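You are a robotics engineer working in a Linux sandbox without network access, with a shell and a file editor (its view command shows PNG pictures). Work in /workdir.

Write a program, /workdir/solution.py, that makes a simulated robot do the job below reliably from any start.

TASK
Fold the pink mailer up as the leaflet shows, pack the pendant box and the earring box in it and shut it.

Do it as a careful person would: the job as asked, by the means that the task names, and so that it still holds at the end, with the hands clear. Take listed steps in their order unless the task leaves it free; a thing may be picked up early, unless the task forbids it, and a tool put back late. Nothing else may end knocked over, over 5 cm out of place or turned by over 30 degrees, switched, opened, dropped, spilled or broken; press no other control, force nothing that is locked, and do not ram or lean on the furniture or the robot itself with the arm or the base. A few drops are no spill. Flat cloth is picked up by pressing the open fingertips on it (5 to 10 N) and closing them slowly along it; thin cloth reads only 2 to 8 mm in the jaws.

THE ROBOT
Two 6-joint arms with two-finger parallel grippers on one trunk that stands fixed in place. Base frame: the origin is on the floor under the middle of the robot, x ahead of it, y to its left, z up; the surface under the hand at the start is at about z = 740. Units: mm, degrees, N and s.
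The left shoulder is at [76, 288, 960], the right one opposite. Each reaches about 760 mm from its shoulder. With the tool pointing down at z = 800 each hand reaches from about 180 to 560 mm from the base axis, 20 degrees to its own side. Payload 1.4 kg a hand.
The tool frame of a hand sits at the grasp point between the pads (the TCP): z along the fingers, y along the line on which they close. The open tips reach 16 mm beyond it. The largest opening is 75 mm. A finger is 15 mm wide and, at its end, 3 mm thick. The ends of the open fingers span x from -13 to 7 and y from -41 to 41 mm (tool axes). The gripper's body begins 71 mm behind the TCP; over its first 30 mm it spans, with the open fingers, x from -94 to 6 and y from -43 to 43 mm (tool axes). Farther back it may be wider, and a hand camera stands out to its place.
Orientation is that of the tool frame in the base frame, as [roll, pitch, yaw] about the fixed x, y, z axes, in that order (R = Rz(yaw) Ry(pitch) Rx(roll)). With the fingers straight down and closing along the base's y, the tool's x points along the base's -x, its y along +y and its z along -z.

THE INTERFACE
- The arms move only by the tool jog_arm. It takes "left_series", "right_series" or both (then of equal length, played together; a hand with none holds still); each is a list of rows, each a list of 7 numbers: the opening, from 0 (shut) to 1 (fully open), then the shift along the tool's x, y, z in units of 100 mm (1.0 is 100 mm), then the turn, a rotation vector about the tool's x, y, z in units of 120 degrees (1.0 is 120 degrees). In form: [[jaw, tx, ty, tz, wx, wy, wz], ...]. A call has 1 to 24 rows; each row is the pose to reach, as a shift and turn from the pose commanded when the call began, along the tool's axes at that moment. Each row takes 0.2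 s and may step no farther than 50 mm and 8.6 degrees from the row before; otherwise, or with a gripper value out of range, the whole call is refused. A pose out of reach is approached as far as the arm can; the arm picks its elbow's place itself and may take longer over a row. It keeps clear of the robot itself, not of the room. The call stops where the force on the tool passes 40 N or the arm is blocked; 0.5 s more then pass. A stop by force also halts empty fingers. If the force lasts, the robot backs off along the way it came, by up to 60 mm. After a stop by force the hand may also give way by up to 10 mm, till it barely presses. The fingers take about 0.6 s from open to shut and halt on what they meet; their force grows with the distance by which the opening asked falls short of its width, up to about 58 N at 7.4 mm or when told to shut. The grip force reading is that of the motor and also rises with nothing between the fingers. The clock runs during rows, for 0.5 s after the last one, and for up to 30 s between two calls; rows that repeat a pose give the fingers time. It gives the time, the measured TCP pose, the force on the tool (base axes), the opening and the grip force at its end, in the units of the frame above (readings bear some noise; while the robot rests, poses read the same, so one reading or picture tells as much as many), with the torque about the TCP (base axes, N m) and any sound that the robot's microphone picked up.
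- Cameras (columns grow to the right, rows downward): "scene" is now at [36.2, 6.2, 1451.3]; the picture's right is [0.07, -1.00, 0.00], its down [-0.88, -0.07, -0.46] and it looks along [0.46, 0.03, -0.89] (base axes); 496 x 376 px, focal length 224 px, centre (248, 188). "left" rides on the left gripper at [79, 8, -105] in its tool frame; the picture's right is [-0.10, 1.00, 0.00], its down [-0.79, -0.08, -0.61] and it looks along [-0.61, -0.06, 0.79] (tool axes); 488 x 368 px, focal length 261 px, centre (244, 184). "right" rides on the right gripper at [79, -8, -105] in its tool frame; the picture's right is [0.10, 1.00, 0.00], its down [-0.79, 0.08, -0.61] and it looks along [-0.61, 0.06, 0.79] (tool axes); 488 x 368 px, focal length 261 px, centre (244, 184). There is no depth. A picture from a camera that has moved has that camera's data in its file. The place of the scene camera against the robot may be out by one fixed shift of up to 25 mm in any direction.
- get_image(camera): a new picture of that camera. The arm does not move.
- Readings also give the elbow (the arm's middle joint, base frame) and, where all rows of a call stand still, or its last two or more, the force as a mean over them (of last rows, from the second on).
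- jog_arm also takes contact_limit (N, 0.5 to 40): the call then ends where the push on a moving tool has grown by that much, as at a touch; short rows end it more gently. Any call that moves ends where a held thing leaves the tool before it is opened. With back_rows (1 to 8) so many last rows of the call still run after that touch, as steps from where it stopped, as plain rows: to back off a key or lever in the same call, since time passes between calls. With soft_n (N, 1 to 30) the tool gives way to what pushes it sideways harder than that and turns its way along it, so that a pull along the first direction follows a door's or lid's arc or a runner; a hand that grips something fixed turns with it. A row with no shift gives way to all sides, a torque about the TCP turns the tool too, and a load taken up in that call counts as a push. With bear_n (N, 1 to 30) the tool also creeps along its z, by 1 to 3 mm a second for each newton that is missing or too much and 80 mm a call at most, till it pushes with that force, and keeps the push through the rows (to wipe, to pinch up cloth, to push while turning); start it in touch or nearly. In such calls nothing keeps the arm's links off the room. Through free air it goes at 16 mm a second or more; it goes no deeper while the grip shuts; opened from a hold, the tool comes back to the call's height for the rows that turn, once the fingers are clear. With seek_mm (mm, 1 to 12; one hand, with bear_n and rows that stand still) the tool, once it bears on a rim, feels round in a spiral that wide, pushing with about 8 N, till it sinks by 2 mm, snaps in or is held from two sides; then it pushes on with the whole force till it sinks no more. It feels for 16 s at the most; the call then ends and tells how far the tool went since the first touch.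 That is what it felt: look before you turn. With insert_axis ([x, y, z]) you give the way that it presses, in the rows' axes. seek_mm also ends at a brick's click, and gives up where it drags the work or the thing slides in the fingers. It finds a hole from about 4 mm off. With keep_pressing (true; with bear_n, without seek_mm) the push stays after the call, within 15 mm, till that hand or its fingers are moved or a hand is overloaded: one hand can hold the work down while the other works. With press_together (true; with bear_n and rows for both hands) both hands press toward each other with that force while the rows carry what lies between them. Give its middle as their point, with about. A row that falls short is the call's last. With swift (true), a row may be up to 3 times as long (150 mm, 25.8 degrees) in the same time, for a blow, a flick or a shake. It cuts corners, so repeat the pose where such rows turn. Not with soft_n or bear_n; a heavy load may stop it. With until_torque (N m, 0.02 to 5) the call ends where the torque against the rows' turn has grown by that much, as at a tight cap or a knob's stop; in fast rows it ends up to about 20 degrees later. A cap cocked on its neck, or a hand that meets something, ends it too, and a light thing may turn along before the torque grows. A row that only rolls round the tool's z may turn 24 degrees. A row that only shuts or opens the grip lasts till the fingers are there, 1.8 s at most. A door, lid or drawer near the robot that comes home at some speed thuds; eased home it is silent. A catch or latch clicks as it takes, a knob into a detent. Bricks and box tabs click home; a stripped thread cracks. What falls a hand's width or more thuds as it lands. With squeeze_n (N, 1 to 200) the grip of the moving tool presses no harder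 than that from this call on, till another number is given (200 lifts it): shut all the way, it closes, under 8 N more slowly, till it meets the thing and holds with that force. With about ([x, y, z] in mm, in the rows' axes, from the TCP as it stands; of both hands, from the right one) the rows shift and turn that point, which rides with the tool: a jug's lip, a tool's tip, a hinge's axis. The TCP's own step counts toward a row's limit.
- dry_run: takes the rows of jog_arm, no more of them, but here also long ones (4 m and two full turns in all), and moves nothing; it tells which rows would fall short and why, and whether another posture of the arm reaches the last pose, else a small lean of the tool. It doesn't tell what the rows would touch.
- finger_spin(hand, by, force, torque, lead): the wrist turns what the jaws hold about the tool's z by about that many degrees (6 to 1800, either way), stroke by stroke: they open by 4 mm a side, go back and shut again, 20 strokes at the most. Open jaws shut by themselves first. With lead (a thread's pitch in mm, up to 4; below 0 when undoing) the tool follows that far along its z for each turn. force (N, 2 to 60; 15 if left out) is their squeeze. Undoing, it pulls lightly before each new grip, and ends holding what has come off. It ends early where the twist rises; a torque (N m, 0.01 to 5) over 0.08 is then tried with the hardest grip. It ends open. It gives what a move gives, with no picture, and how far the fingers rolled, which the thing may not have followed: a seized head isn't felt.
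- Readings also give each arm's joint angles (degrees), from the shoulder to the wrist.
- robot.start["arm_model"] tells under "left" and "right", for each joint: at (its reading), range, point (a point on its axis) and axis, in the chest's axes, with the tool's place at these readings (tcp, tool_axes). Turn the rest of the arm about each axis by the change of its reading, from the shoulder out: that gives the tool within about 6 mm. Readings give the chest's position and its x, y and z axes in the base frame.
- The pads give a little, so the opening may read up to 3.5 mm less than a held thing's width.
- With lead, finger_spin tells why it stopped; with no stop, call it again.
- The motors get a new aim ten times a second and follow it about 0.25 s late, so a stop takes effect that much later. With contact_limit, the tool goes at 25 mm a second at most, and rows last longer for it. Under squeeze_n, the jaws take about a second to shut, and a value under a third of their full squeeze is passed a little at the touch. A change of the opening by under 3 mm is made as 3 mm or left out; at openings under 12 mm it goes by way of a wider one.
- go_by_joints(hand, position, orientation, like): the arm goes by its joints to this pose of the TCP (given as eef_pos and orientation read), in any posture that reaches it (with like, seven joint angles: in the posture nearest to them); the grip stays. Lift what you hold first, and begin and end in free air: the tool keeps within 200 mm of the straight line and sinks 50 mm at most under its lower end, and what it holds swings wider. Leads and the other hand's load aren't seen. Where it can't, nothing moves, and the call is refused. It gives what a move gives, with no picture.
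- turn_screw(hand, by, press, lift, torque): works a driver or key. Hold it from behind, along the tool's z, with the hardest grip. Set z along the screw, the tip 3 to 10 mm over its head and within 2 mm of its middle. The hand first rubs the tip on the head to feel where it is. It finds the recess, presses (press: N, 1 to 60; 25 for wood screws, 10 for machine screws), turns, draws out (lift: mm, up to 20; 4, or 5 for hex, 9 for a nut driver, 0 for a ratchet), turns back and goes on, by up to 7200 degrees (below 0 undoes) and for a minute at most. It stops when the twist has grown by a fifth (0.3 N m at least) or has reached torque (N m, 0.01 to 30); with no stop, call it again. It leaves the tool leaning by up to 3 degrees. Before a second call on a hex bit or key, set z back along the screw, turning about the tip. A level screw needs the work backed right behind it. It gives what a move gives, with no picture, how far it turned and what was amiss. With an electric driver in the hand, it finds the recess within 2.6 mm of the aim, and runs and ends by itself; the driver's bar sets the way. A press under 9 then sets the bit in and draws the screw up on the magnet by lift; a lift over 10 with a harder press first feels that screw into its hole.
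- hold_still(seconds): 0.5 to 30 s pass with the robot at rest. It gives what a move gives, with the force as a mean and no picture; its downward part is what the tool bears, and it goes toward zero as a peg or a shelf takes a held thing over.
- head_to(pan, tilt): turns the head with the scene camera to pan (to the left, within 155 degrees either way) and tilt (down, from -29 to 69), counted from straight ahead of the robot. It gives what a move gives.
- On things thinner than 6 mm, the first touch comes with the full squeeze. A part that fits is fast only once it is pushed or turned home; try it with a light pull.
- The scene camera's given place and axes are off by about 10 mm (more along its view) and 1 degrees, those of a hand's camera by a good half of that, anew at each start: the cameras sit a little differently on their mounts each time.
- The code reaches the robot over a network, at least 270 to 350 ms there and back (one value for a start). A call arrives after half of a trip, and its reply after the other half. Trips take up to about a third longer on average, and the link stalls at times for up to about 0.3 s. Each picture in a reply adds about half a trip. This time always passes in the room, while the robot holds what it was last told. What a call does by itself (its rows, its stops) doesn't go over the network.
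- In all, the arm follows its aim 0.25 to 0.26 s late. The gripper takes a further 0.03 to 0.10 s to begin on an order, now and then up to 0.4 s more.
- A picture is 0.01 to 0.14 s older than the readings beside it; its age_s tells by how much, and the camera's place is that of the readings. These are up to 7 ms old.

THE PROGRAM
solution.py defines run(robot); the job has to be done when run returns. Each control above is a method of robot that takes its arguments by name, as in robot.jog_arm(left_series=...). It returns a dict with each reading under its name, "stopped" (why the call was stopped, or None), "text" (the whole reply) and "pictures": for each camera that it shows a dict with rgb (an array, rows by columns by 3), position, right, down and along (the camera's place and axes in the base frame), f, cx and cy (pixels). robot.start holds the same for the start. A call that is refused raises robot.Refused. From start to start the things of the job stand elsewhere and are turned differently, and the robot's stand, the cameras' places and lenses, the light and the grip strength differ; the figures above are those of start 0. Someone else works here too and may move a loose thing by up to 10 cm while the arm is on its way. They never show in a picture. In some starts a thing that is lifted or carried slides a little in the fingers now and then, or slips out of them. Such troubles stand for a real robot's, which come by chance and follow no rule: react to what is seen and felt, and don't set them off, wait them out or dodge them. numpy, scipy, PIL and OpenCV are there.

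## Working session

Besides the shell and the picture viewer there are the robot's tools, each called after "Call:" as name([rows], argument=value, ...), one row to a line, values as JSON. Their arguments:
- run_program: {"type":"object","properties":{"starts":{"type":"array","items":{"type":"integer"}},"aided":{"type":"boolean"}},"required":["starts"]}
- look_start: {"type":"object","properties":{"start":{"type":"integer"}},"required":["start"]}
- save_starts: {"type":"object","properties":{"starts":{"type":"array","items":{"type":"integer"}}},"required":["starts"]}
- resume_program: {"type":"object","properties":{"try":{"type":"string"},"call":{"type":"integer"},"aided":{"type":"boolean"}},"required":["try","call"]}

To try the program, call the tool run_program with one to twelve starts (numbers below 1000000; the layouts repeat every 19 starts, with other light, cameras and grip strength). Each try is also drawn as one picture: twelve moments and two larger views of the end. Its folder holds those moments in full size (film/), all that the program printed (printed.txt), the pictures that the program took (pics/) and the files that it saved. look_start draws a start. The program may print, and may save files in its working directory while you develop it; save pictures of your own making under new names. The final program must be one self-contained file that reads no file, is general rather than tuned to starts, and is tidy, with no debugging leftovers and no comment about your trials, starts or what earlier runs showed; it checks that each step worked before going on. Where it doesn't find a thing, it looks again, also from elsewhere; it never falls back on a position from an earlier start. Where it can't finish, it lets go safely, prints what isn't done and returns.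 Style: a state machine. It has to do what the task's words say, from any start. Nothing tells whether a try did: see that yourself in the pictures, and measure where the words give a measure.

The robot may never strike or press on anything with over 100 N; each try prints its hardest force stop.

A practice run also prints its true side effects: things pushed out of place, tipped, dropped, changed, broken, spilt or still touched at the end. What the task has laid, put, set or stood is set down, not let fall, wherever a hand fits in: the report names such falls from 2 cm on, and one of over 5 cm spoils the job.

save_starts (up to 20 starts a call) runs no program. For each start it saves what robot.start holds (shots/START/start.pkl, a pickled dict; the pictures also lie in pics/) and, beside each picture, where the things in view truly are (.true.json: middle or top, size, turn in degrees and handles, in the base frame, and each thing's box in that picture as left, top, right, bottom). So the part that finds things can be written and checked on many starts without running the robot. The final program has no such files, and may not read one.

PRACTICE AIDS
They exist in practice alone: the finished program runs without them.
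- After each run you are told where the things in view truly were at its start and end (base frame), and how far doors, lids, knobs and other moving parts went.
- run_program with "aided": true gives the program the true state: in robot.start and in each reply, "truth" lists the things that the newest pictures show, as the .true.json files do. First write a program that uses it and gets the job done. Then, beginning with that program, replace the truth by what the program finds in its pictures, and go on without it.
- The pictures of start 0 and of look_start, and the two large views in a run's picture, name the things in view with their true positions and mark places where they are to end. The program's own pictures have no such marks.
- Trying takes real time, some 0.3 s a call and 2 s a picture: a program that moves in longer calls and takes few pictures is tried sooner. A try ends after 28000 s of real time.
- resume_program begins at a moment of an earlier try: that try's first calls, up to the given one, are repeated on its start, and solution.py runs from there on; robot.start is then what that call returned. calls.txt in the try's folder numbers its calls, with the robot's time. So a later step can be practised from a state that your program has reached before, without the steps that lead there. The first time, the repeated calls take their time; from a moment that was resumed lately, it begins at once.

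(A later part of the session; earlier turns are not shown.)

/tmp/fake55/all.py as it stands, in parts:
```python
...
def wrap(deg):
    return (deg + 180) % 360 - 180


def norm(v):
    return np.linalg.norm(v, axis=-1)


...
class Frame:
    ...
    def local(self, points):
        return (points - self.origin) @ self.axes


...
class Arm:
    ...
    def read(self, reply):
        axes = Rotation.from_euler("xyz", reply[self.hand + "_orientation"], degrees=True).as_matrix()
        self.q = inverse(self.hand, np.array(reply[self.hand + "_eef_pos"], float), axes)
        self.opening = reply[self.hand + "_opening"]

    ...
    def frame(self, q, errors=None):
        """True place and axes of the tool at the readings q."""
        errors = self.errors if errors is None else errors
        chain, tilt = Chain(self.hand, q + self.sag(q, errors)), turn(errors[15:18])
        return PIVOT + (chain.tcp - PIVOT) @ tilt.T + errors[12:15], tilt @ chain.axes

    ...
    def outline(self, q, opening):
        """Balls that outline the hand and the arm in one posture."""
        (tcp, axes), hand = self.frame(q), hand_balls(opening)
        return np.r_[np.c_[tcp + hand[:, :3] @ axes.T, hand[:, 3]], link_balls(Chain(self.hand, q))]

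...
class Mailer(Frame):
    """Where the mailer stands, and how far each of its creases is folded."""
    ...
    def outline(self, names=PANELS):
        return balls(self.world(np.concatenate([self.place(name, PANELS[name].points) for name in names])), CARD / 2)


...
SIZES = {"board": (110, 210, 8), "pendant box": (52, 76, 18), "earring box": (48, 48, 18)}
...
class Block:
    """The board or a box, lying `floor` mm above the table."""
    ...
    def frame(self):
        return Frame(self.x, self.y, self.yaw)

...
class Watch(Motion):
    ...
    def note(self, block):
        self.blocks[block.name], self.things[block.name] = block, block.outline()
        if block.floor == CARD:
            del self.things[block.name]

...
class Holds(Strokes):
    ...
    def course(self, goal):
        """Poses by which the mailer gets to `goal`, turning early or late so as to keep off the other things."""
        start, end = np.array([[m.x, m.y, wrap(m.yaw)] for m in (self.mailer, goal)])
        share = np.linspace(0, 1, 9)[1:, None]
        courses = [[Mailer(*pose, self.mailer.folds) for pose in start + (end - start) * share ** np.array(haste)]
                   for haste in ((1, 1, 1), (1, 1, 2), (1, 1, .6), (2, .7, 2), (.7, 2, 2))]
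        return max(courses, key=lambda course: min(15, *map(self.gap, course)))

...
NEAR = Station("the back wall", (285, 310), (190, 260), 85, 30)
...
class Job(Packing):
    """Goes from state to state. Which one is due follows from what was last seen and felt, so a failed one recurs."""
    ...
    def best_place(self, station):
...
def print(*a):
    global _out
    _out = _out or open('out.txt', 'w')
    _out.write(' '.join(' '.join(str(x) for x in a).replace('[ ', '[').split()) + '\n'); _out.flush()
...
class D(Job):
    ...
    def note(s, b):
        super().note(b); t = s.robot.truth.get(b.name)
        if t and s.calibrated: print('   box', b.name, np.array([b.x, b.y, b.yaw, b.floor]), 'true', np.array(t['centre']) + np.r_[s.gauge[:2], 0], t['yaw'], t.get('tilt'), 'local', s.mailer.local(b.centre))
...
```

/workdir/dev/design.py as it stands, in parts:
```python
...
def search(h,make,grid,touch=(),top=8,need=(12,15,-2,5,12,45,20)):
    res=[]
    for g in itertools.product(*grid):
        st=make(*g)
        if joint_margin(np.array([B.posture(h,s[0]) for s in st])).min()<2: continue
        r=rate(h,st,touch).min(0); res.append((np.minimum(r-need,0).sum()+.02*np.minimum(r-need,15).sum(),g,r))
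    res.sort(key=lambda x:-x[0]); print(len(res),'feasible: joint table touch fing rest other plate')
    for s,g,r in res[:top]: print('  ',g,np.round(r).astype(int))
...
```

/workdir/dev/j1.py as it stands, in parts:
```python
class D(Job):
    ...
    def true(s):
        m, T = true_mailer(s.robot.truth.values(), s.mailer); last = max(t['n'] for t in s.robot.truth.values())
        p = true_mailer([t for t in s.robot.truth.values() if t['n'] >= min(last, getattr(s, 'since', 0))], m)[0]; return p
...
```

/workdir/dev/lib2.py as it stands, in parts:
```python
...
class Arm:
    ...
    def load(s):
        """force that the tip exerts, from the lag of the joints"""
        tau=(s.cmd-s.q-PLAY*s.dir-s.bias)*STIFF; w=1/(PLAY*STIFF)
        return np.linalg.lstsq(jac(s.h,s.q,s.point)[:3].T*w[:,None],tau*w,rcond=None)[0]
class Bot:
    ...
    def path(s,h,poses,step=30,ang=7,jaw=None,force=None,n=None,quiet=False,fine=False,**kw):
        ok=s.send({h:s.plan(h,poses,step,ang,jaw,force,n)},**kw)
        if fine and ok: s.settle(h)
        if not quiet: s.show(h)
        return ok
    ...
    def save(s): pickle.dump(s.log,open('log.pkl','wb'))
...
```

```bash
cd /workdir && cat dev/smoke.py | head -60; ls shots | tr '\n' ' '; ls shots/100 shots/100/pics; python3 -c "
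import json
d=json.load(open('shots/100/pics/000_scene.true.json')) if __import__('os').path.exists('shots/100/pics/000_scene.true.json') else None
print(json.dumps(d)[:2500])"
```

```text
"""smoke.py: runs solution.py until its first robot call and the survey of a saved start."""
import runpy,pickle,os,sys
os.makedirs('/tmp/smoke',exist_ok=True); os.chdir('/tmp/smoke')
class Done(BaseException): pass
class R:
    class Refused(Exception): pass
    start=pickle.load(open('/workdir/shots/100/start.pkl','rb'))
    def __getattr__(s,n):
        def call(**k): print('first call',n); raise Done
        return call
try: runpy.run_path('/workdir/solution.py')['run'](R())
except Done: print('smoke ok')
else: print('SMOKE FAILED', open('out.txt').read()[-600:] if os.path.exists('out.txt') else '')
0 1 10 100 101 102 103 104 105 106 107 108 109 11 110 111 112 113 114 115 116 117 118 119 12 120 121 122 123 124 125 126 127 128 129 13 130 131 132 133 134 135 136 137 14 15 16 17 18 2 22 3 33 4 5 6 7 8 9 shots/100:
pics
start.pkl

shots/100/pics:
000_left.json
000_left.png
000_left.true.json
000_right.json
000_right.png
000_right.true.json
000_scene.json
000_scene.png
000_scene.true.json
{"time_s": 0.0, "things": [{"name": "pink mailer", "centre": [367.0, 188.0, 741.0], "size": [176.0, 108.0, 3.0], "yaw": -124.0, "tilt": 0, "foot_top_z": [740.0, 743.0], "box": [171, 186, 229, 236]}, {"name": "pendant box", "centre": [294.0, -219.0, 757.0], "size": [52.0, 76.0, 18.0], "yaw": 175.0, "tilt": 0, "foot_top_z": [748.0, 766.0], "box": [307, 220, 333, 239]}, {"name": "pink mailer inside", "top": [370.0, 186.0, 743.0], "size": [132.0, 81.0], "yaw": -124.0}, {"name": "earring box", "centre": [304.0, -114.0, 757.0], "size": [48.0, 48.0, 18.0], "yaw": 175.0, "tilt": 0, "foot_top_z": [748.0, 766.0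], "box": [280, 218, 295, 235]}, {"name": "pink mailer left outer wall", "centre": [434.0, 288.0, 741.0], "moves": "turns", "axis": [0.83, -0.55, 0.0], "pivot": [416.0, 262.0, 741.0], "now": -0.0, "shut_open": [90.0, 0.0], "box": [158, 178, 191, 208]}, {"name": "pink mailer left front ear", "centre": [357.0, 325.0, 741.0], "handles": [[371.0, 338.0, 741.0]], "moves": "turns", "axis": [0.83, -0.55, 0.0], "pivot": [342.0, 307.0, 741.0], "now": -0.0, "shut_open": [90.0, 0.0], "box": [152, 202, 170, 221]}, {"name": "pink mailer front wall", "centre": [296.0, 235.0, 741.0], "moves": "turns", "axis": [0.55, 0.83, 0.0], "pivot": [322.0, 218.0, 741.0], "now": 0.0, "shut_open": [90.0, 0.0], "box": [158, 209, 208, 251]}, {"name": "pink mailer left wall top", "centre": [453.0, 317.0, 741.0], "moves": "turns", "axis": [0.83, -0.55, 0.0], "pivot": [451.0, 314.0, 741.0], "now": 0.0, "shut_open": [90.0, 0.0], "box": [157, 178, 178, 198]}, {"name": "pink mailer left back ear", "centre": [497.0, 232.0, 741.0], "handles": [[504.0, 249.0, 741.0]], "moves": "turns", "axis": [0.83, -0.55, 0.0], "pivot": [486.0, 211.0, 741.0], "now": 0.0, "shut_open": [90.0, 0.0], "box": [183, 172, 202, 186]}, {"name": "pink mailer back wall", "centre": [438.0, 141.0, 741.0], "moves": "turns", "axis": [-0.55, -0.83, 0.0], "pivot": [412.0, 158.0, 741.0], "now": -0.0, "shut_open": [90.0, 0.0], "box": [192, 175, 239, 210]}, {"name": "pink mailer left inner wall", "centre": [472.0, 345.0, 741.0], "handles": [[485.0, 365.0, 741.0]], "moves": "turns", "axis": [0.83, -0.55, 0.0], "pivot": [455.0, 320.0, 741.0], "now": 0.0, "shut_open": [90.0, 0.0], "box": [146, 171, 177, 197]}, {"name": "pink mailer right front ear", "centre": [237.0, 144.0, 741.0], "handles": [[230.0, 127.0, 741.0]], "moves": "turns", "axis": [-0.83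, 0.55, 0.0], "pivot": [248.0, 165.0, 741.0], "now": -0.0, "shut_open": [90.0, 0.0], "box"
```

```bash
cd /workdir && cat dev/fake.py | head -80; cat dev/mk.py; head -c 1500 runs/143_start214/calls.txt; wc -l runs/143_start214/calls.txt; ls runs/143_start214/pics | wc -l; ls runs/143_start214/pics | head -20
```

```text
"""fake.py run [mark]: plans the whole job from a mark with a robot that follows perfectly."""
import sys,pickle,glob,os,types,numpy as np
run=glob.glob(f'/workdir/runs/{sys.argv[1]}')[0]; mark=sys.argv[2] if len(sys.argv)>2 else '2'; n=int(run.split('start')[1])
src=''.join(open(f).read() for f in sorted(glob.glob('/workdir/src/[a-y]_*.py')))+open('/workdir/dev/harness.py').read()+open('/workdir/dev/j1.py').read()
src=src.replace('        return sum(terms)','        self.terms = terms; return sum(terms)')
os.makedirs(f'/tmp/fake{n}',exist_ok=True); os.chdir(f'/tmp/fake{n}'); open('all.py','w').write(src)
m=types.ModuleType('sol'); sys.modules['sol']=m; exec(compile(src,'all.py','exec'),m.__dict__); globals().update({k:v for k,v in m.__dict__.items() if not k.startswith('__') and k not in ('run','print')})
m.print=lambda *a: print(' '.join(' '.join(str(x) for x in a).replace('[ ','[').split()),flush=True); m.save_mark=lambda *a:None
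if len(sys.argv)>3: m.STOP=sys.argv[3]
m.TROUBLES=0; m.STOP=sys.argv[3] if len(sys.argv)>3 else ''; WHY=float(os.environ.get('WHY',60))
class Fake:
    class Refused(Exception): pass
    def __init__(s): s.start=pickle.load(open(f'/workdir/shots/{n%19}/start.pkl','rb')); s.t=0; s.width=0
    def jog_arm(s,**k):
        s.t+=max(len(v) for n,v in k.items() if 'series' in n)*.2+.8; r=dict(s.start,time=s.t,stopped=None,text='')
        for h,a in s.job.arms.items():
            c=Chain(h,a.target); r[h+'_eef_pos']=c.tcp; r[h+'_orientation']=Rotation.from_matrix(c.axes).as_euler('xyz',degrees=True); r[h+'_opening']=a.jaw
        return r
class F(D):
    def look(s,hand,unsure):
        s.swing(hand,s.viewpoint(hand,[u for u in unsure if 'top' not in u],np.diag(doubts({**dict.fromkeys(unsure,8),'place':8,'yaw':2.5})**2),[]),s.arms[hand].jaw)
    def glance(s,hand): pass
    def seat_tabs(s,*a): s.clicks+=2; super().seat_tabs(*a)
    def relocate(s): pass
    def check_cargo(s): pass
    def measure_slip(s): pass
    def view(s,*a): return None
    def pick_out(s,*a): return True
    def where(s,hand,point=(0,0,0)):
        tip,axes=s.arms[hand].tip(); return s.mailer.local(tip+axes@point)
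    def grip(s,hand,jaw,squeeze=200):
        o=Job.grip(s,hand,jaw,squeeze); return o if jaw else 66 if squeeze==7 else 9
    def course(s,goal):
        c=super().course(goal); print('   course to',brief(replace(goal,folds={})),'gap %.0f from %.0f'%(min(map(s.gap,c)),s.gap(s.mailer))); return c
f=Fake(); p=Proxy(f,0); job=restore(F,p,pickle.load(open(f'{run}/mark_{mark}.pkl','rb'))); p.job=f.job=job; job.calibrated=True; job.troubles=0; job.attempts.clear(); p.truth={}
try: job.run()
except SystemError: print('STOPPED')
print('end calls',p.n,'t',round(f.t),'cpu',round(time.process_time()))
"""mk.py experiment [run mark]: builds solution.py; with a mark, for resuming."""
import sys,glob,base64,pickle,os
os.chdir('/workdir')
src=''.join(open(f).read() for f in sorted(glob.glob('src/[a-y]_*.py'))); state=''; mark=''
if len(sys.argv)>2:
    r=sys.argv[2].split('.'); run=glob.glob(f'runs/{int(r[0]):03d}_'+(f'start{r[1]}' if r[1:] else '*'))[0]; mark=sys.argv[3]; b=open(f'{run}/mark_{mark}.pkl','rb').read(); state=base64.b64encode(b).decode(); print('resume',os.path.basename(run),'call',pickle.loads(b)['_n'])
open('solution.py','w').write(src+f'STATE={state!r}\nMARK={mark!r}\n'+open('dev/harness.py').read()+open(f'dev/{sys.argv[1]}.py').read()+(f'STOP={os.environ["STOP"]!r}\n' if 'STOP' in os.environ else ''))
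1 3.0 s jog_arm
2 6.2 s jog_arm
3 7.6 s head_to
4 7.9 s get_image
5 17.1 s get_image
6 18.7 s jog_arm
7 21.8 s jog_arm
8 22.1 s get_image
9 27.5 s jog_arm
10 27.8 s get_image
11 34.1 s jog_arm
12 39.1 s jog_arm
13 39.4 s get_image
14 45.6 s jog_arm
15 51.2 s jog_arm
16 52.2 s jog_arm
17 52.5 s get_image
18 58.6 s jog_arm
19 62.6 s jog_arm
20 62.9 s get_image
21 69.0 s jog_arm
22 71.8 s jog_arm
23 72.1 s get_image
24 77.5 s jog_arm
25 77.8 s get_image
26 81.5 s jog_arm
27 81.8 s get_image
28 87.9 s jog_arm
29 89.1 s jog_arm
30 89.4 s get_image
31 93.8 s jog_arm
32 94.1 s get_image
33 100.2 s jog_arm
34 102.0 s jog_arm
35 102.3 s get_image
36 107.8 s jog_arm
37 110.4 s jog_arm
38 112.0 s jog_arm
39 114.8 s jog_arm
40 117.5 s jog_arm
41 119.0 s jog_arm
42 122.4 s jog_arm
43 123.8 s jog_arm
44 129.6 s jog_arm
45 132.4 s jog_arm
46 132.7 s get_image
47 139.5 s jog_arm
48 144.3 s jog_arm
49 144.6 s get_image
50 151.2 s jog_arm
51 155.0 s jog_arm
52 155.3 s get_image
53 161.9 s jog_arm
54 165.7 s jog_arm
55 166.0 s get_image
56 172.5 s jog_arm
57 175.7 s jog_arm
58 176.1 s get_image
59 181.7 s jog_arm
60 182.0 s get_image
61 188.3 s jog_arm
62 189.3 s jog_arm
63 189.6 s get_image
64 193.1 s jog_arm
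65 193.4 s get_image
66 197.6 s jog_arm
67 197.9 s get_image
68 202.4 s jog_arm
69 202.7 s get_image
70 209.0 s jog_arm
71 211.2 s jog_arm
72 211.5 s get_image
73 217.0 s jog_arm
74 219.6 s jog_arm
75 221.4 s jog_arm
76 225.9 s jog_arm
77 228.5 s jog_arm
78 230.3 s jog_arm
79 236.0 s jog_731 runs/143_start214/calls.txt
300
000_left.json
000_left.png
000_right.json
000_right.png
000_scene.json
000_scene.png
005_scene.json
005_scene.png
006_scene.json
006_scene.png
009_left.json
009_left.png
012_left.json
012_left.png
017_left.json
017_left.png
023_left.json
023_left.png
027_left.json
027_left.png
```

```bash
cd /workdir && python3 - <<'E'
import json
d=json.load(open('shots/119/pics/000_scene.true.json'))
for t in d['things']:
    if 'moves' not in t: print({k:v for k,v in t.items() if k!='box'})
E
cat > dev/courses.py <<'E'
"""courses.py: true gap between the blank and the board along the first carry, for the saved starts."""
import sys,glob,json,pickle,types,numpy as np
src=''.join(open(f).read() for f in sorted(glob.glob('/workdir/src/[a-y]_*.py')))
m=types.ModuleType('sol'); sys.modules['sol']=m; exec(compile(src,'all.py','exec'),m.__dict__); globals().update({k:v for k,v in m.__dict__.items() if not k.startswith('__')})
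class R:
    class Refused(Exception): pass
def truth(n):
    th={}
    for f in glob.glob(f'/workdir/shots/{n}/pics/*.true.json'):
        for t in json.load(open(f))['things']: th[t['name']]=t
    return th
def setup(n):
    r=R(); r.start=pickle.load(open(f'/workdir/shots/{n}/start.pkl','rb')); j=Job(r); th=truth(n)
    t=th['pink mailer']; j.mailer=Mailer(t['centre'][0],t['centre'][1],wrap(t['yaw']+90))
    for name,key in (('board','order board'),('pendant box','pendant box'),('earring box','earring box')):
        if key in th:
            t=th[key]; yaw=t['yaw']+(90 if t['size'][0]>t['size'][1] else 0)
            j.note(Block(name,*t['centre'][:2],wrap(yaw),0 if name=='board' else 8))
    return j,th
def signed(j,mailer):
    b=j.blocks['board']; p=np.abs(b.frame.local(mailer.outline()[:,:3])[:,:2])-np.divide(SIZES['board'][:2],2)
    return (norm(np.maximum(p,0))+np.minimum(p.max(1),0)).min()
if __name__=='__main__':
  for n in range(100,119):
    j,th=setup(n); j.front_edge=float(sys.argv[1]) if sys.argv[1:] else 215
    if 'board' not in j.blocks: print(n,'no board'); continue
    goal=j.best_place(NEAR); c=j.course(goal); b=j.blocks['board']
    print(n,n%19,'mailer %.0f %.0f %.0f'%(j.mailer.x,j.mailer.y,j.mailer.yaw),'board %.0f %.0f %.0f'%(b.x,b.y,b.yaw),'goal',goal.x,goal.y,'start %.0f'%signed(j,j.mailer),[round(signed(j,q)) for q in c])
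E
python3 dev/courses.py
```

```text
{'name': 'pink mailer', 'centre': [367.0, 188.0, 741.0], 'size': [176.0, 108.0, 3.0], 'yaw': -124.0, 'tilt': 0, 'foot_top_z': [740.0, 743.0]}
{'name': 'pendant box', 'centre': [294.0, -219.0, 757.0], 'size': [52.0, 76.0, 18.0], 'yaw': 175.0, 'tilt': 0, 'foot_top_z': [748.0, 766.0]}
{'name': 'pink mailer inside', 'top': [370.0, 186.0, 743.0], 'size': [132.0, 81.0], 'yaw': -124.0}
{'name': 'earring box', 'centre': [304.0, -114.0, 757.0], 'size': [48.0, 48.0, 18.0], 'yaw': 175.0, 'tilt': 0, 'foot_top_z': [748.0, 766.0]}
{'name': 'order board', 'centre': [299.0, -169.0, 744.0], 'size': [110.0, 210.0, 8.0], 'yaw': 175.0, 'tilt': 0, 'foot_top_z': [740.0, 748.0]}
100 no board
101 no board
102 7 mailer 290 56 22 board 383 -265 -173 goal 310 190 start 1 [16, 32, 49, 66, 84, 100, 115, 131]
103 no board
104 no board
105 no board
106 no board
107 12 mailer 290 248 24 board 364 -114 -172 goal 300 240 start 40 [38, 36, 35, 35, 35, 34, 31, 29]
108 no board
109 14 mailer 287 137 15 board 437 -250 -97 goal 310 190 start 100 [107, 114, 120, 127, 134, 139, 145, 151]
110 no board
111 16 mailer 289 53 19 board 423 -210 135 goal 310 190 start 7 [20, 33, 46, 60, 74, 89, 103, 119]
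112 17 mailer 356 166 -24 board 358 -178 -72 goal 310 190 start 71 [77, 76, 76, 77, 79, 81, 83, 86]
113 no board
114 no board
115 no board
116 no board
117 3 mailer 364 71 -10 board 428 -244 -111 goal 310 190 start 3 [17, 32, 46, 61, 76, 92, 107, 123]
118 no board
```

```bash
cd /workdir && python3 - <<'E'
s=open('dev/courses.py').read()
s=s.replace("""    for f in glob.glob(f'/workdir/shots/{n}/pics/*.true.json'):
""","""    for f in [f for k in range(n%19,138,19) for f in glob.glob(f'/workdir/shots/{k}/pics/*.true.json')]:
""")
open('dev/courses.py','w').write(s)
E
python3 dev/courses.py; grep -l "order board" runs/*/printed.txt 2>/dev/null | head -3; ls runs/142_start81
```

```text
100 5 mailer 367 188 -34 board 299 -169 175 goal 310 200 start 41 [38, 36, 35, 35, 36, 38, 40, 39]
101 no board
102 7 mailer 290 56 22 board 383 -265 -173 goal 310 190 start 1 [16, 32, 49, 66, 84, 100, 115, 131]
103 no board
104 no board
105 no board
106 no board
107 12 mailer 290 248 24 board 364 -114 -172 goal 300 240 start 40 [38, 36, 35, 35, 35, 34, 31, 29]
108 no board
109 14 mailer 287 137 15 board 437 -250 -97 goal 310 190 start 100 [107, 114, 120, 127, 134, 139, 145, 151]
110 no board
111 16 mailer 289 53 19 board 423 -210 135 goal 310 190 start 7 [20, 33, 46, 60, 74, 89, 103, 119]
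112 17 mailer 356 166 -24 board 358 -178 -72 goal 310 190 start 71 [77, 76, 76, 77, 79, 81, 83, 86]
113 no board
114 0 mailer 287 135 -19 board 377 -246 11 goal 310 190 start 78 [77, 80, 84, 89, 94, 99, 105, 111]
115 no board
116 no board
117 3 mailer 364 71 -10 board 428 -244 -111 goal 310 190 start 3 [17, 32, 46, 61, 76, 92, 107, 123]
118 4 mailer 424 -25 -15 board 476 -310 -56 goal 310 190 start 20 [43, 72, 102, 133, 162, 189, 216, 244]
runs/003_start4/printed.txt
calls.txt
film
film.png
log.pkl
mark_1.pkl
mark_10.pkl
mark_11.pkl
mark_12.pkl
mark_13.pkl
mark_14.pkl
mark_15.pkl
mark_16.pkl
mark_17.pkl
mark_18.pkl
mark_19.pkl
mark_2.pkl
mark_20.pkl
mark_21.pkl
mark_22.pkl
mark_23.pkl
mark_24.pkl
mark_25.pkl
mark_26.pkl
mark_27.pkl
mark_28.pkl
mark_29.pkl
mark_3.pkl
mark_30.pkl
mark_31.pkl
mark_32.pkl
mark_33.pkl
mark_34.pkl
mark_35.pkl
mark_36.pkl
mark_37.pkl
mark_38.pkl
mark_39.pkl
mark_4.pkl
mark_40.pkl
mark_41.pkl
mark_5.pkl
mark_6.pkl
mark_7.pkl
mark_8.pkl
mark_9.pkl
out.txt
pics
printed.txt
solution.py
```

```bash
cd /workdir && sed -n 78,150p runs/143_start214/calls.txt | awk '{printf "%s:%s:%s  ", $1,$2,substr($4,1,3)}'; echo; ls runs/143_start214/pics/*.png | sed 's/.*\///' | head -70 | tr '\n' ' '; cat runs/143_start214/pics/005_scene.json
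```

```text
78:230.3:jog  79:236.0:jog  80:237.4:jog  81:237.8:get  82:243.9:jog  83:248.6:jog  84:248.9:get  85:251.1:jog  86:253.8:jog  87:258.0:jog  88:259.5:jog  89:260.9:jog  90:262.3:jog  91:265.8:jog  92:270.2:jog  93:272.6:jog  94:272.9:get  95:276.1:jog  96:276.4:get  97:279.3:jog  98:279.6:get  99:280.2:get  100:284.4:jog  101:284.7:get  102:290.0:jog  103:290.4:get  104:298.9:jog  105:300.2:jog  106:300.5:get  107:309.5:jog  108:313.2:jog  109:313.6:get  110:315.8:jog  111:318.4:jog  112:321.9:jog  113:323.4:jog  114:324.8:jog  115:326.2:jog  116:329.7:jog  117:334.2:jog  118:336.6:jog  119:336.9:get  120:341.0:jog  121:341.3:get  122:343.9:jog  123:344.2:get  124:344.8:get  125:351.5:jog  126:354.1:jog  127:354.4:get  128:359.4:jog  129:359.8:get  130:368.0:jog  131:369.8:jog  132:370.2:get  133:377.1:jog  134:381.2:jog  135:381.6:get  136:383.7:jog  137:386.5:jog  138:391.1:jog  139:392.6:jog  140:394.1:jog  141:397.3:jog  142:401.8:jog  143:404.2:jog  144:404.5:get  145:407.1:jog  146:407.4:get  147:409.0:jog  148:410.0:jog  149:411.0:jog  150:412.0:jog  
000_left.png 000_right.png 000_scene.png 005_scene.png 006_scene.png 009_left.png 012_left.png 017_left.png 023_left.png 027_left.png 031_left.png 034_left.png 036_left.png 040_left.png 043_left.png 047_left.png 062_right.png 066_right.png 070_right.png 074_right.png 078_right.png 081_right.png 084_right.png 087_right.png 089_right.png 091_right.png 095_right.png 106_scene.png 109_right.png 121_left.png 123_left.png 125_left.png 126_scene.png 128_left.png 130_left.png 134_left.png 137_right.png 149_left.png 151_left.png 153_left.png 154_scene.png 157_left.png 159_left.png 163_left.png 166_right.png 176_left.png 178_left.png 197_left.png 199_left.png 201_left.png 214_scene.png 216_left.png 218_left.png 220_left.png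 237_left.png 239_left.png 244_right.png 249_left.png 266_left.png 268_left.png 276_right.png 280_left.png 288_left.png 290_left.png 297_right.png 307_left.png 309_left.png 311_left.png 327_left.png 329_left.png {"position": [35.7, 14.2, 1451.7], "right": [0.1715, -0.9852, 0.0], "down": [-0.8708, -0.1516, -0.4677], "along": [0.4608, 0.0802, -0.8839], "f": 230.3, "cx": 248.0, "cy": 188.0, "age_s": 0.027}
```

```bash
cd /workdir && python3 - <<'E'
from PIL import Image,ImageDraw
P='runs/143_start214/pics/'
fs=['106_scene','109_right','121_left','126_scene','137_right','149_left','154_scene','166_right','176_left']
out=Image.new('RGB',(3*496,3*376))
for i,f in enumerate(fs):
    im=Image.open(P+f+'.png').convert('RGB')
    if 'scene' in f: im=im.crop((100,90,400,317)).resize((496,376),Image.LANCZOS)
    ImageDraw.Draw(im).text((4,4),f,fill=(255,255,0))
    out.paste(im,((i%3)*496,(i//3)*376))
out.save('/tmp/c214.png')
E
```

```text
(no output)
```

View /tmp/c214.png

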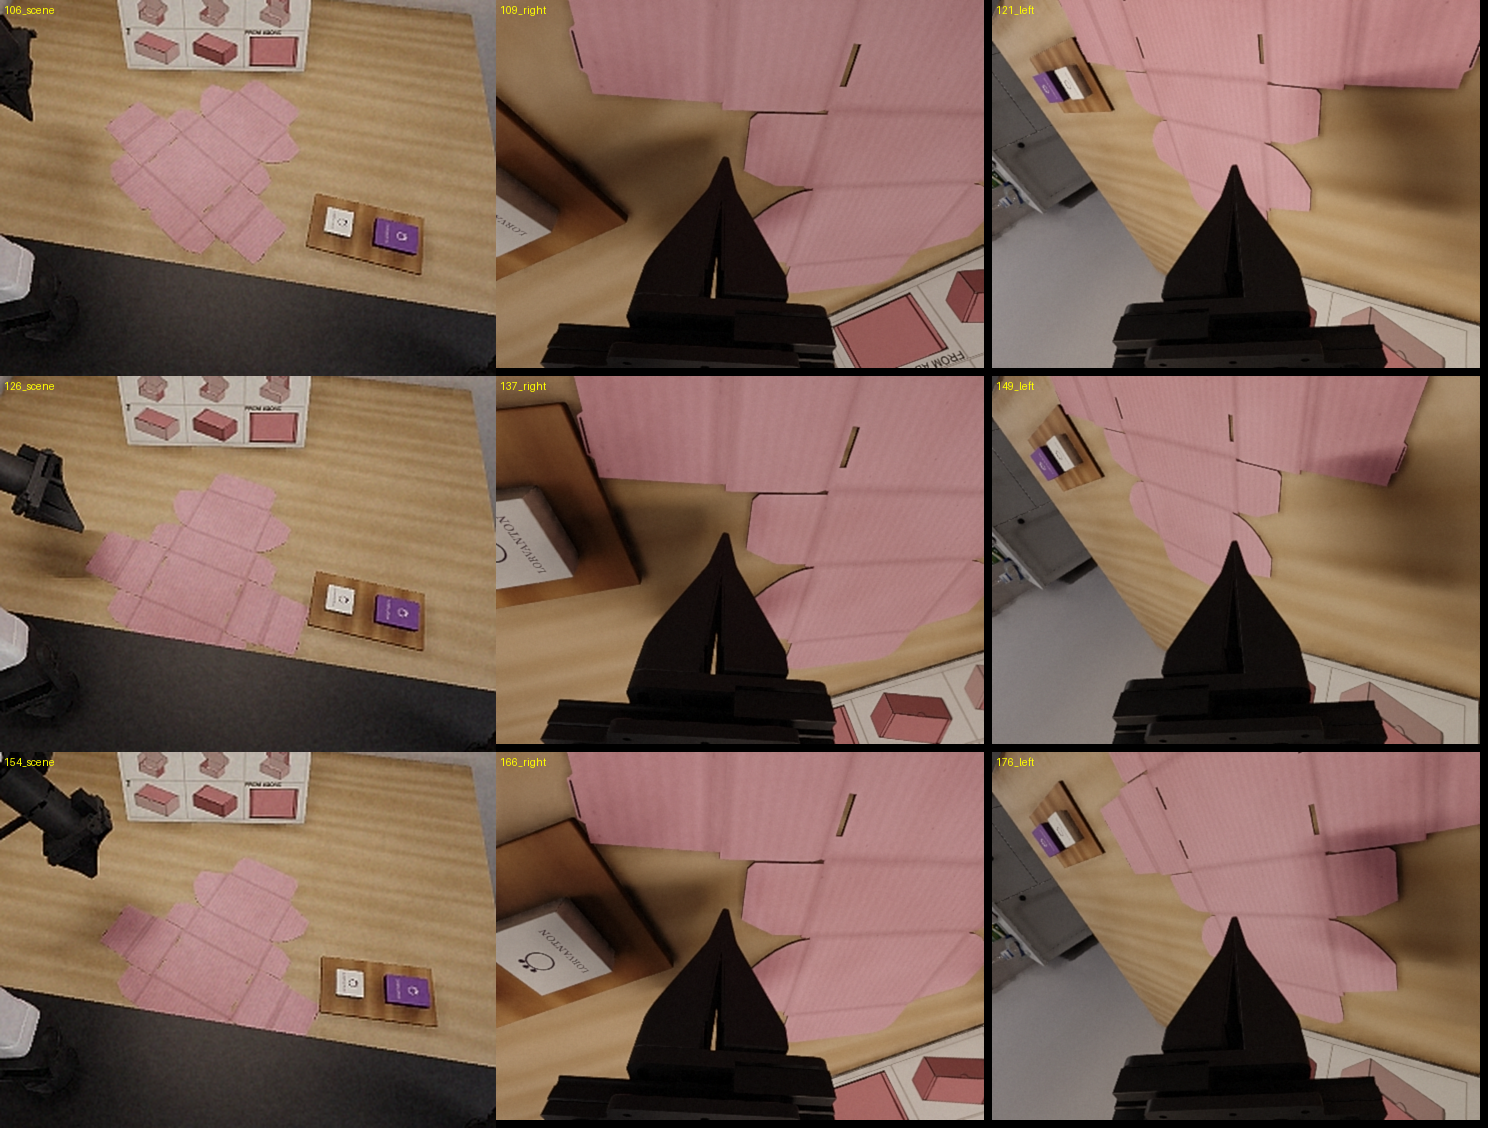

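```bash
cd /workdir && grep -n -m3 -A6 "move the mailer" runs/142_start81/out.txt | cut -c1-260 | head -40; cat dev/harness.py | head -150
```

```text
3:2 move the mailer to work on the back wall [call 79 t 232 cpu 28]
4-look 0.000/58 at [308. 186. -0.] off [-1.7 -0.8 0. ]
5-3 hook the left lid wing [call 90 t 265 cpu 29]
6-grip l 53.0
7-look 0.000/36 0.000/35 at [306. 182. -2.] off [-0.4 0.3 0.1] lw=11
8-4 lift the back wall [call 112 t 303 cpu 31]
9-pin at [-15. -45.]
--
15:6 move the mailer to work on the front wall [call 163 t 423 cpu 39]
16-plan l cost [37]
17-look 0.001/67 at [384. 189. -0.] off [0.1 1.6 0.3] bw=65 lw=23
18-7 hook the right front ear [call 179 t 464 cpu 40]
19-grip l 70.8
20-look 0.000/68 0.000/61 at [384. 187. -1.] off [-0.8 -0.3 0.3] bw=65 lw=23 rfe=6
21-8 lift the front wall [call 199 t 505 cpu 42]
--
78:22 move the mailer to work on the left wall [call 425 t 1073 cpu 86]
79-look 0.000/80 0.000/79 at [386. 109. 0.] off [1.4 -0.2 -0. ] fw=87 bw=88 lfe=91 lbe=95(92) lw=-4
80-23 raise the left wall [call 433 t 1092 cpu 87]
81-look 0.000/48 0.000/33 at [385. 108. 0.] off [-0.1 -0.2 0.2] fw=90 bw=88 lfe=93(90) lbe=95 lw=-4 low=46 lwt=11(19) liw=9(1)
82-24 roll the left wall [call 446 t 1120 cpu 90]
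83-grip l 21.6
84-grip l 8.6
import pickle, base64, builtins, time, traceback
np.set_printoptions(precision=1, suppress=True, linewidth=200)
_out = None
def print(*a):
    global _out
    _out = _out or open('out.txt', 'w')
    _out.write(' '.join(' '.join(str(x) for x in a).replace('[ ', '[').split()) + '\n'); _out.flush()
def short(n): return ''.join(w[0] for w in n.replace('lid wing', 'wing').replace('lid','Lid').split())
class Proxy:
    def __init__(s, robot, calls): s.r, s.n, s.start, s.Refused, s.last, s.log, s.job, s.truth = robot, calls, robot.start, robot.Refused, robot.start, [], None, {}
    def __getattr__(s, name):
        def call(**k):
            r = getattr(s.r, name)(**k); s.n += 1
            if name == 'get_image':
                s.truth.update({t['name']: dict(t, n=s.n) for t in r.get('truth') or []}); p = dict(r['pictures'][k['camera']]); p['rgb'] = cv2.imencode('.png', p['rgb'])[1]
                s.log.append((s.n, k['camera'], p, {h: (a.q, a.opening, a.errors) for h, a in s.job.arms.items()}, r.get('truth'), s.job.mailer and (s.job.mailer.x, s.job.mailer.y, s.job.mailer.yaw, dict(s.job.mailer.folds))))
            elif name != 'dry_run':
                was, s.last = s.last, r
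                for l in r['text'].split('\n'):
                    if re.search('sound|click|thud|crack', l): print('   SOUND', s.n, l[:120], {k: v for k, v in r.items() if 'sound' in k})
                if r['stopped'] or 'short' in r['text']: 
                    print('  TEXT', s.n, (r['stopped'] or '')[:70], [l[:150] for l in r['text'].split('\n') if 'short' in l])
                    for h in SIDE:
                        if h + '_series' not in k and s.job.holding(h): print('    idle', h, 'moved', np.subtract(r[h + '_eef_pos'], was[h + '_eef_pos']), 'F', was[h + '_ft_force'], r[h + '_ft_force'], r['stopped'])
                    if 'left the tool' not in r['text']:
                        for h in SIDE:
                            if h + '_series' in k: print('   ', h, 'q', np.round(r[h + '_joint angles']), 'from', s.job.arms[h].q.round(), 'to', s.job.arms[h].command.round(), 'at', r[h + '_eef_pos'], 'F', r[h + '_ft_force'], 'rows', len(k[h + '_series']))
            return r
        return call
def true_mailer(truth, old):
    T = {t['name'].replace('pink mailer ', ''): t for t in truth}
    m = (old or Mailer(400, 100, 0)).folded({k: t['now'] for k, t in T.items() if 'now' in t})
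    A, Bw = [], []
    MID = {'front wall': (-85.4, 0), 'back wall': (85.6, 0), 'lid': (169.6, 0), 'tuck flap': (251.5, 0)}
    for h, s in SIDE.items(): MID.update({h + ' front ear': (-84.1, s * 108.7), h + ' back ear': (84.1, s * 108.7), h + ' outer wall': (0, s * 119.8), h + ' wall top': (0, s * 154.7), h + ' inner wall': (0, s * 189.1)})
    for k, t in T.items():
        if k == 'pink mailer': A += [np.zeros(3)]; Bw += [t['centre']]
        elif k in MID and all(n in T or n == 'base' for n in (PANELS[k].parent, PANELS[PANELS[k].parent].parent or 'base')): A += [m.place(k, (*MID[k], 1.5))]; Bw += [t['centre']]
    if len(A) < 3: return m, T
    A, Bw = np.array(A)[:, :2], np.array(Bw)[:, :2]; a, b = A - A.mean(0), Bw - Bw.mean(0)
    yaw = atan2((a[:, 0] * b[:, 1] - a[:, 1] * b[:, 0]).sum(), (a * b).sum()); c = Bw.mean(0) - turn(yaw * EZ)[:2, :2] @ A.mean(0)
    return replace(m, x=c[0], y=c[1], yaw=yaw), T
def brief(m): return f'{m.x:.1f} {m.y:.1f} {m.yaw:.1f} ' + ' '.join(f'{short(k)}={v:.0f}' for k, v in m.folds.items() if abs(v) > 1.5)
def save_mark(s, name):
    d = {k: v for k, v in s.__dict__.items() if k not in ('robot', 'arms', 'mailer', 'blocks', 'seen', 'holds', 'cargo', 'mishaps')}
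    d['_holds'] = {h: v.__dict__ for h, v in getattr(s, 'holds', {}).items()}; c = getattr(s, 'cargo', None); d['_cargo'] = c and (c.hand, c.name, c.source, c.put.__dict__, c.slip)
    d['_arms'] = {h: a.__dict__ for h, a in s.arms.items()}; d['_mailer'] = s.mailer and (s.mailer.x, s.mailer.y, s.mailer.yaw, s.mailer.folds); d['_n'] = s.robot.n
    d['_blocks'] = {k: b.__dict__ for k, b in s.blocks.items()}; d['_truth'] = s.robot.truth; d['_start'] = {h: {k: (v if k != 'rgb' else np.zeros((368, 488, 0))) for k, v in s.robot.start['pictures'][h].items()} for h in SIDE}
    pickle.dump(d, open(f'mark_{name}.pkl', 'wb'))
def restore(cls, p, d):
    job = cls(p); p.n = d.pop('_n'); p.truth = d.pop('_truth'); p.start = dict(p.start, pictures=d.pop('_start'))
    for h, v in d.pop('_arms').items(): job.arms[h].__dict__.update({'asked': v['jaw'], 'adrift': False, **v})
    m = d.pop('_mailer'); job.mailer = m and Mailer(*m); job.blocks = {k: Block(**b) for k, b in d.pop('_blocks').items()}; job.holds = {h: Hold(**v) for h, v in d.pop('_holds', {}).items()}; c = d.pop('_cargo', None); [setattr(v, 'place', job.where(h)) for h, v in job.holds.items() if v.place is None]; job.cargo = c and Cargo(*c[:3], Aim(**c[3]), *c[4:]); job.__dict__.update(d)
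    if hasattr(job, 'casts'): job.balances = {k: (v, 1) for k, v in job.casts.items()}
    return job
def launch(robot, cls, body):
    d = pickle.loads(base64.b64decode(STATE)) if STATE else None
    if d and 'pictures' not in robot.start or d and not all(h in robot.start['pictures'] for h in SIDE): robot.start['pictures'] = d['_start']
    p = Proxy(robot, 0); job = restore(cls, p, d) if d else cls(p); p.job = job; t = time.process_time(); w = time.time()
    try: body(job)
    except Exception:
        print(traceback.format_exc()[-700:] if 'SystemError' not in traceback.format_exc() else 'STOPPED')
    finally: print(f'END cpu {time.process_time() - t:.0f} wall {time.time() - w:.0f} calls {p.n}'); pickle.dump(p.log, open('log.pkl', 'wb'))
```

```bash
cd /workdir && python3 - <<'E'
import glob,re,pickle,os
rows=[]
for f in sorted(glob.glob('runs/1[0-4]*_start*/out.txt'))+sorted(glob.glob('runs/09*_start*/out.txt')):
    d=os.path.dirname(f); n=int(d.split('start')[1]); L=open(f).read().split('\n')
    if not os.path.exists(d+'/mark_2.pkl') or not any(l.startswith('1 survey') for l in L): continue
    res=[]
    for i,l in enumerate(L):
        m=re.match(r'(\d+) move the mailer to work on the back wall',l)
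        if m:
            try: mk=pickle.load(open(f'{d}/mark_{m[1]}.pkl','rb'))['_mailer']
            except Exception as e: continue
            nxt=[]
            for k in L[i+1:i+12]:
                if re.match(r'\d+ (?!see)',k): break
                if k.startswith('look'): nxt.append(re.search(r'at (\[.*?\])',k)[1] if 'at [' in k else '?')
                elif 'Could not' in k: nxt.append('!')
            res.append('(%.0f %.0f %.0f)->%s'%(*mk[:3],' '.join(nxt)))
    rows.append((n%19,os.path.basename(d),res))
for r in sorted(rows):
    if r[2]: print(r[0],r[1],' ; '.join(r[2]))
E
```

```text
0 103_start0 (280 136 -19)->[315. 182. 1.]
0 105_start0 (281 136 -19)->[315. 182. 1.]
0 129_start38 (280 136 -19)->[308. 187. 1.]
0 134_start57 (280 136 -19)->[313. 187. 0.]
0 142_start76 (280 136 -18)->[314. 178. -0.]
1 094_start1 (391 190 -29)->[305. 192. -0.]
1 103_start1 (391 191 -29)->[306. 192. -0.]
1 105_start1 (391 190 -28)->[310. 192. -1.]
1 129_start39 (391 190 -28)->[302. 140. -4.]
1 132_start58 (391 191 -28)->[308. 194. -1.]
1 142_start77 (391 190 -29)->[307. 192. -1.]
2 103_start2 (391 189 -9)->[312. 188. -2.]
2 105_start2 (391 189 -9)->[309. 185. -1.]
2 129_start40 (392 190 -9)->[311. 188. 0.]
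2 132_start40 (392 190 -9)->[309. 186. -1.]
2 134_start59 (392 189 -9)->[305. 187. -2.]
2 142_start78 (391 189 -9)->[308. 185. 0.]
3 094_start3 (358 71 -10)->[321. 194. -1.]
3 129_start22 (359 72 -10)->[317. 193. -2.]
3 132_start41 (359 70 -10)->[320. 193. -2.]
3 134_start60 (359 71 -10)->[315. 194. -1.]
3 139_start60 (358 71 -10)->[316. 195. -1.]
3 142_start79 (359 71 -10)->[318. 193. -2.]
4 094_start4 (410 -26 -15)->[335. 188. -2.]
4 105_start4 (410 -27 -15)->[332. 188. -2.]
4 110_start4 (411 -26 -15)->[334. 190. -2.]
4 127_start23 (409 -26 -15)->[331. 192. -2.]
4 132_start42 (410 -27 -15)->[321. 192. -2.]
4 134_start61 (410 -26 -15)->[327. 194. -3.]
4 142_start80 (409 -26 -15)->[328. 190. -1.]
5 094_start5 (351 190 -33)->[310. 186. -1.]
5 103_start5 (351 191 -33)->[308. 186. -2.] ; (304 178 -5)->[301. 182. -2.]
5 105_start5 (351 191 -33)->[309. 187. -0.]
5 127_start24 (352 191 -33)->[308. 180. -5.] ! [274. 163. -15.] ; (274 163 -15)->[312. 199. -0.]
5 133_start43 (351 191 -33)->[310. 187. 1.]
5 136_start62 (352 190 -33)->[314. 188. -3.] ! [276. 163. -14.] ; (276 163 -14)->[313. 197. 1.]
5 142_start81 (352 190 -33)->[308. 186. -0.]
6 127_start25 (490 219 -10)->[418. 191. 1.]
6 129_start25 (489 219 -10)->[419. 192. 1.] ; (370 178 15)->[385. 177. 12.] ; (385 177 12)->[420. 186. 1.]
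6 133_start44 (490 218 -10)->[414. 187. -0.]
6 136_start63 (490 218 -10)->[395. 188. -3.]
6 142_start82 (491 218 -10)->[411. 189. -2.] ; (366 175 11)->[375. 173. 9.] ; (375 173 9)->[410. 187. 1.]
7 110_start7 (276 59 23)->[313. 187. 2.]
7 127_start26 (276 59 23)->[308. 184. 6.] ; (308 184 6)->[313. 187. 2.]
7 133_start45 (275 59 23)->[309. 181. 6.] ; (309 181 6)->[310. 180. 4.]
7 136_start64 (276 59 23)->[312. 185. 4.]
8 094_start8 (373 155 37)->[311. 186. 4.]
8 110_start8 (372 155 37)->[310. 185. 4.]
8 132_start46 (373 154 37)->[309. 178. 7.] ; (309 178 7)->[311. 178. 4.]
8 133_start46 (373 155 37)->[308. 180. 5.] ; (308 180 5)->[309. 185. 4.]
8 136_start65 (373 155 37)->[309. 178. 6.] ; (309 178 6)->[308. 180. 5.]
9 103_start9 (332 101 18)->[310. 179. 2.]
9 105_start9 (332 102 18)->[308. 184. 1.]
9 132_start47 (332 102 18)->[310. 185. 1.]
9 136_start66 (333 102 18)->[312. 184. 1.]
10 094_start10 (427 228 -2)->[330. 194. -0.]
10 110_start10 (427 227 -2)->[326. 193. -1.]
10 127_start29 (428 228 -2)->[335. 190. -0.]
10 134_start48 (427 225 -2)->[326. 190. -0.]
10 136_start67 (427 228 -2)->[327. 190. -0.]
12 094_start12 (281 244 25)->[311. 235. 6.] ; (311 235 6)->[312. 232. 4.]
12 103_start12 (281 244 25)->[311. 238. 3.]
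12 105_start12 (281 244 24)->[309. 235. 5.] ; (309 235 5)->[315. 237. 2.]
12 110_start12 (280 243 24)->[315. 237. 2.]
12 127_start31 (281 244 25)->[314. 240. 1.]
12 133_start50 (281 243 25)->[315. 239. 2.]
12 136_start69 (280 243 25)->[315. 239. 1.]
12 139_start202 (281 243 24)->[311. 238. 2.]
12 142_start202 (281 243 25)->[314. 237. 1.]
13 110_start13 (339 157 -25)->[314. 191. 1.]
13 127_start32 (340 157 -25)->[312. 191. 0.]
13 133_start51 (339 157 -25)->[315. 189. 2.]
13 136_start70 (340 157 -25)->[310. 191. 2.]
14 103_start14 (274 138 16)->[283. 167. 5.] ; (283 169 5)->[285. 169. 4.]
14 132_start33 (273 137 16)->[296. 156. 4.]
14 133_start33 (273 137 16)->[285. 171. 3.]
14 134_start52 (274 138 16)->[290. 182. 2.]
14 136_start71 (274 137 15)->[286. 176. 1.]
14 138_start204 (274 137 16)->[291. 165. 1.]
14 139_start204 (274 137 16)->[302. 153. 2.]
15 110_start15 (311 166 -13)->[313. 189. -0.]
15 129_start34 (311 165 -13)->[314. 187. -0.]
15 133_start53 (311 166 -13)->[314. 189. 0.]
15 142_start72 (311 165 -13)->[317. 188. 1.]
16 094_start16 (285 48 19)->[309. 175. 5.]
16 129_start35 (285 48 19)->[310. 186. 3.]
16 133_start54 (286 49 19)->[310. 184. 3.]
16 142_start73 (285 48 18)->[310. 181. 5.]
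17 110_start17 (361 154 -27)->[315. 192. -1.]
17 129_start36 (361 154 -27)->[319. 194. -1.]
17 134_start55 (361 154 -27)->[320. 194. -0.]
17 142_start74 (360 153 -27)->[318. 194. 0.]
18 110_start18 (330 245 20)->[318. 202. -1.]
18 129_start37 (331 244 20)->[317. 199. -0.]
18 134_start56 (330 245 20)->[316. 202. -1.]
18 142_start75 (329 244 20)->[314. 202. -1.]
```

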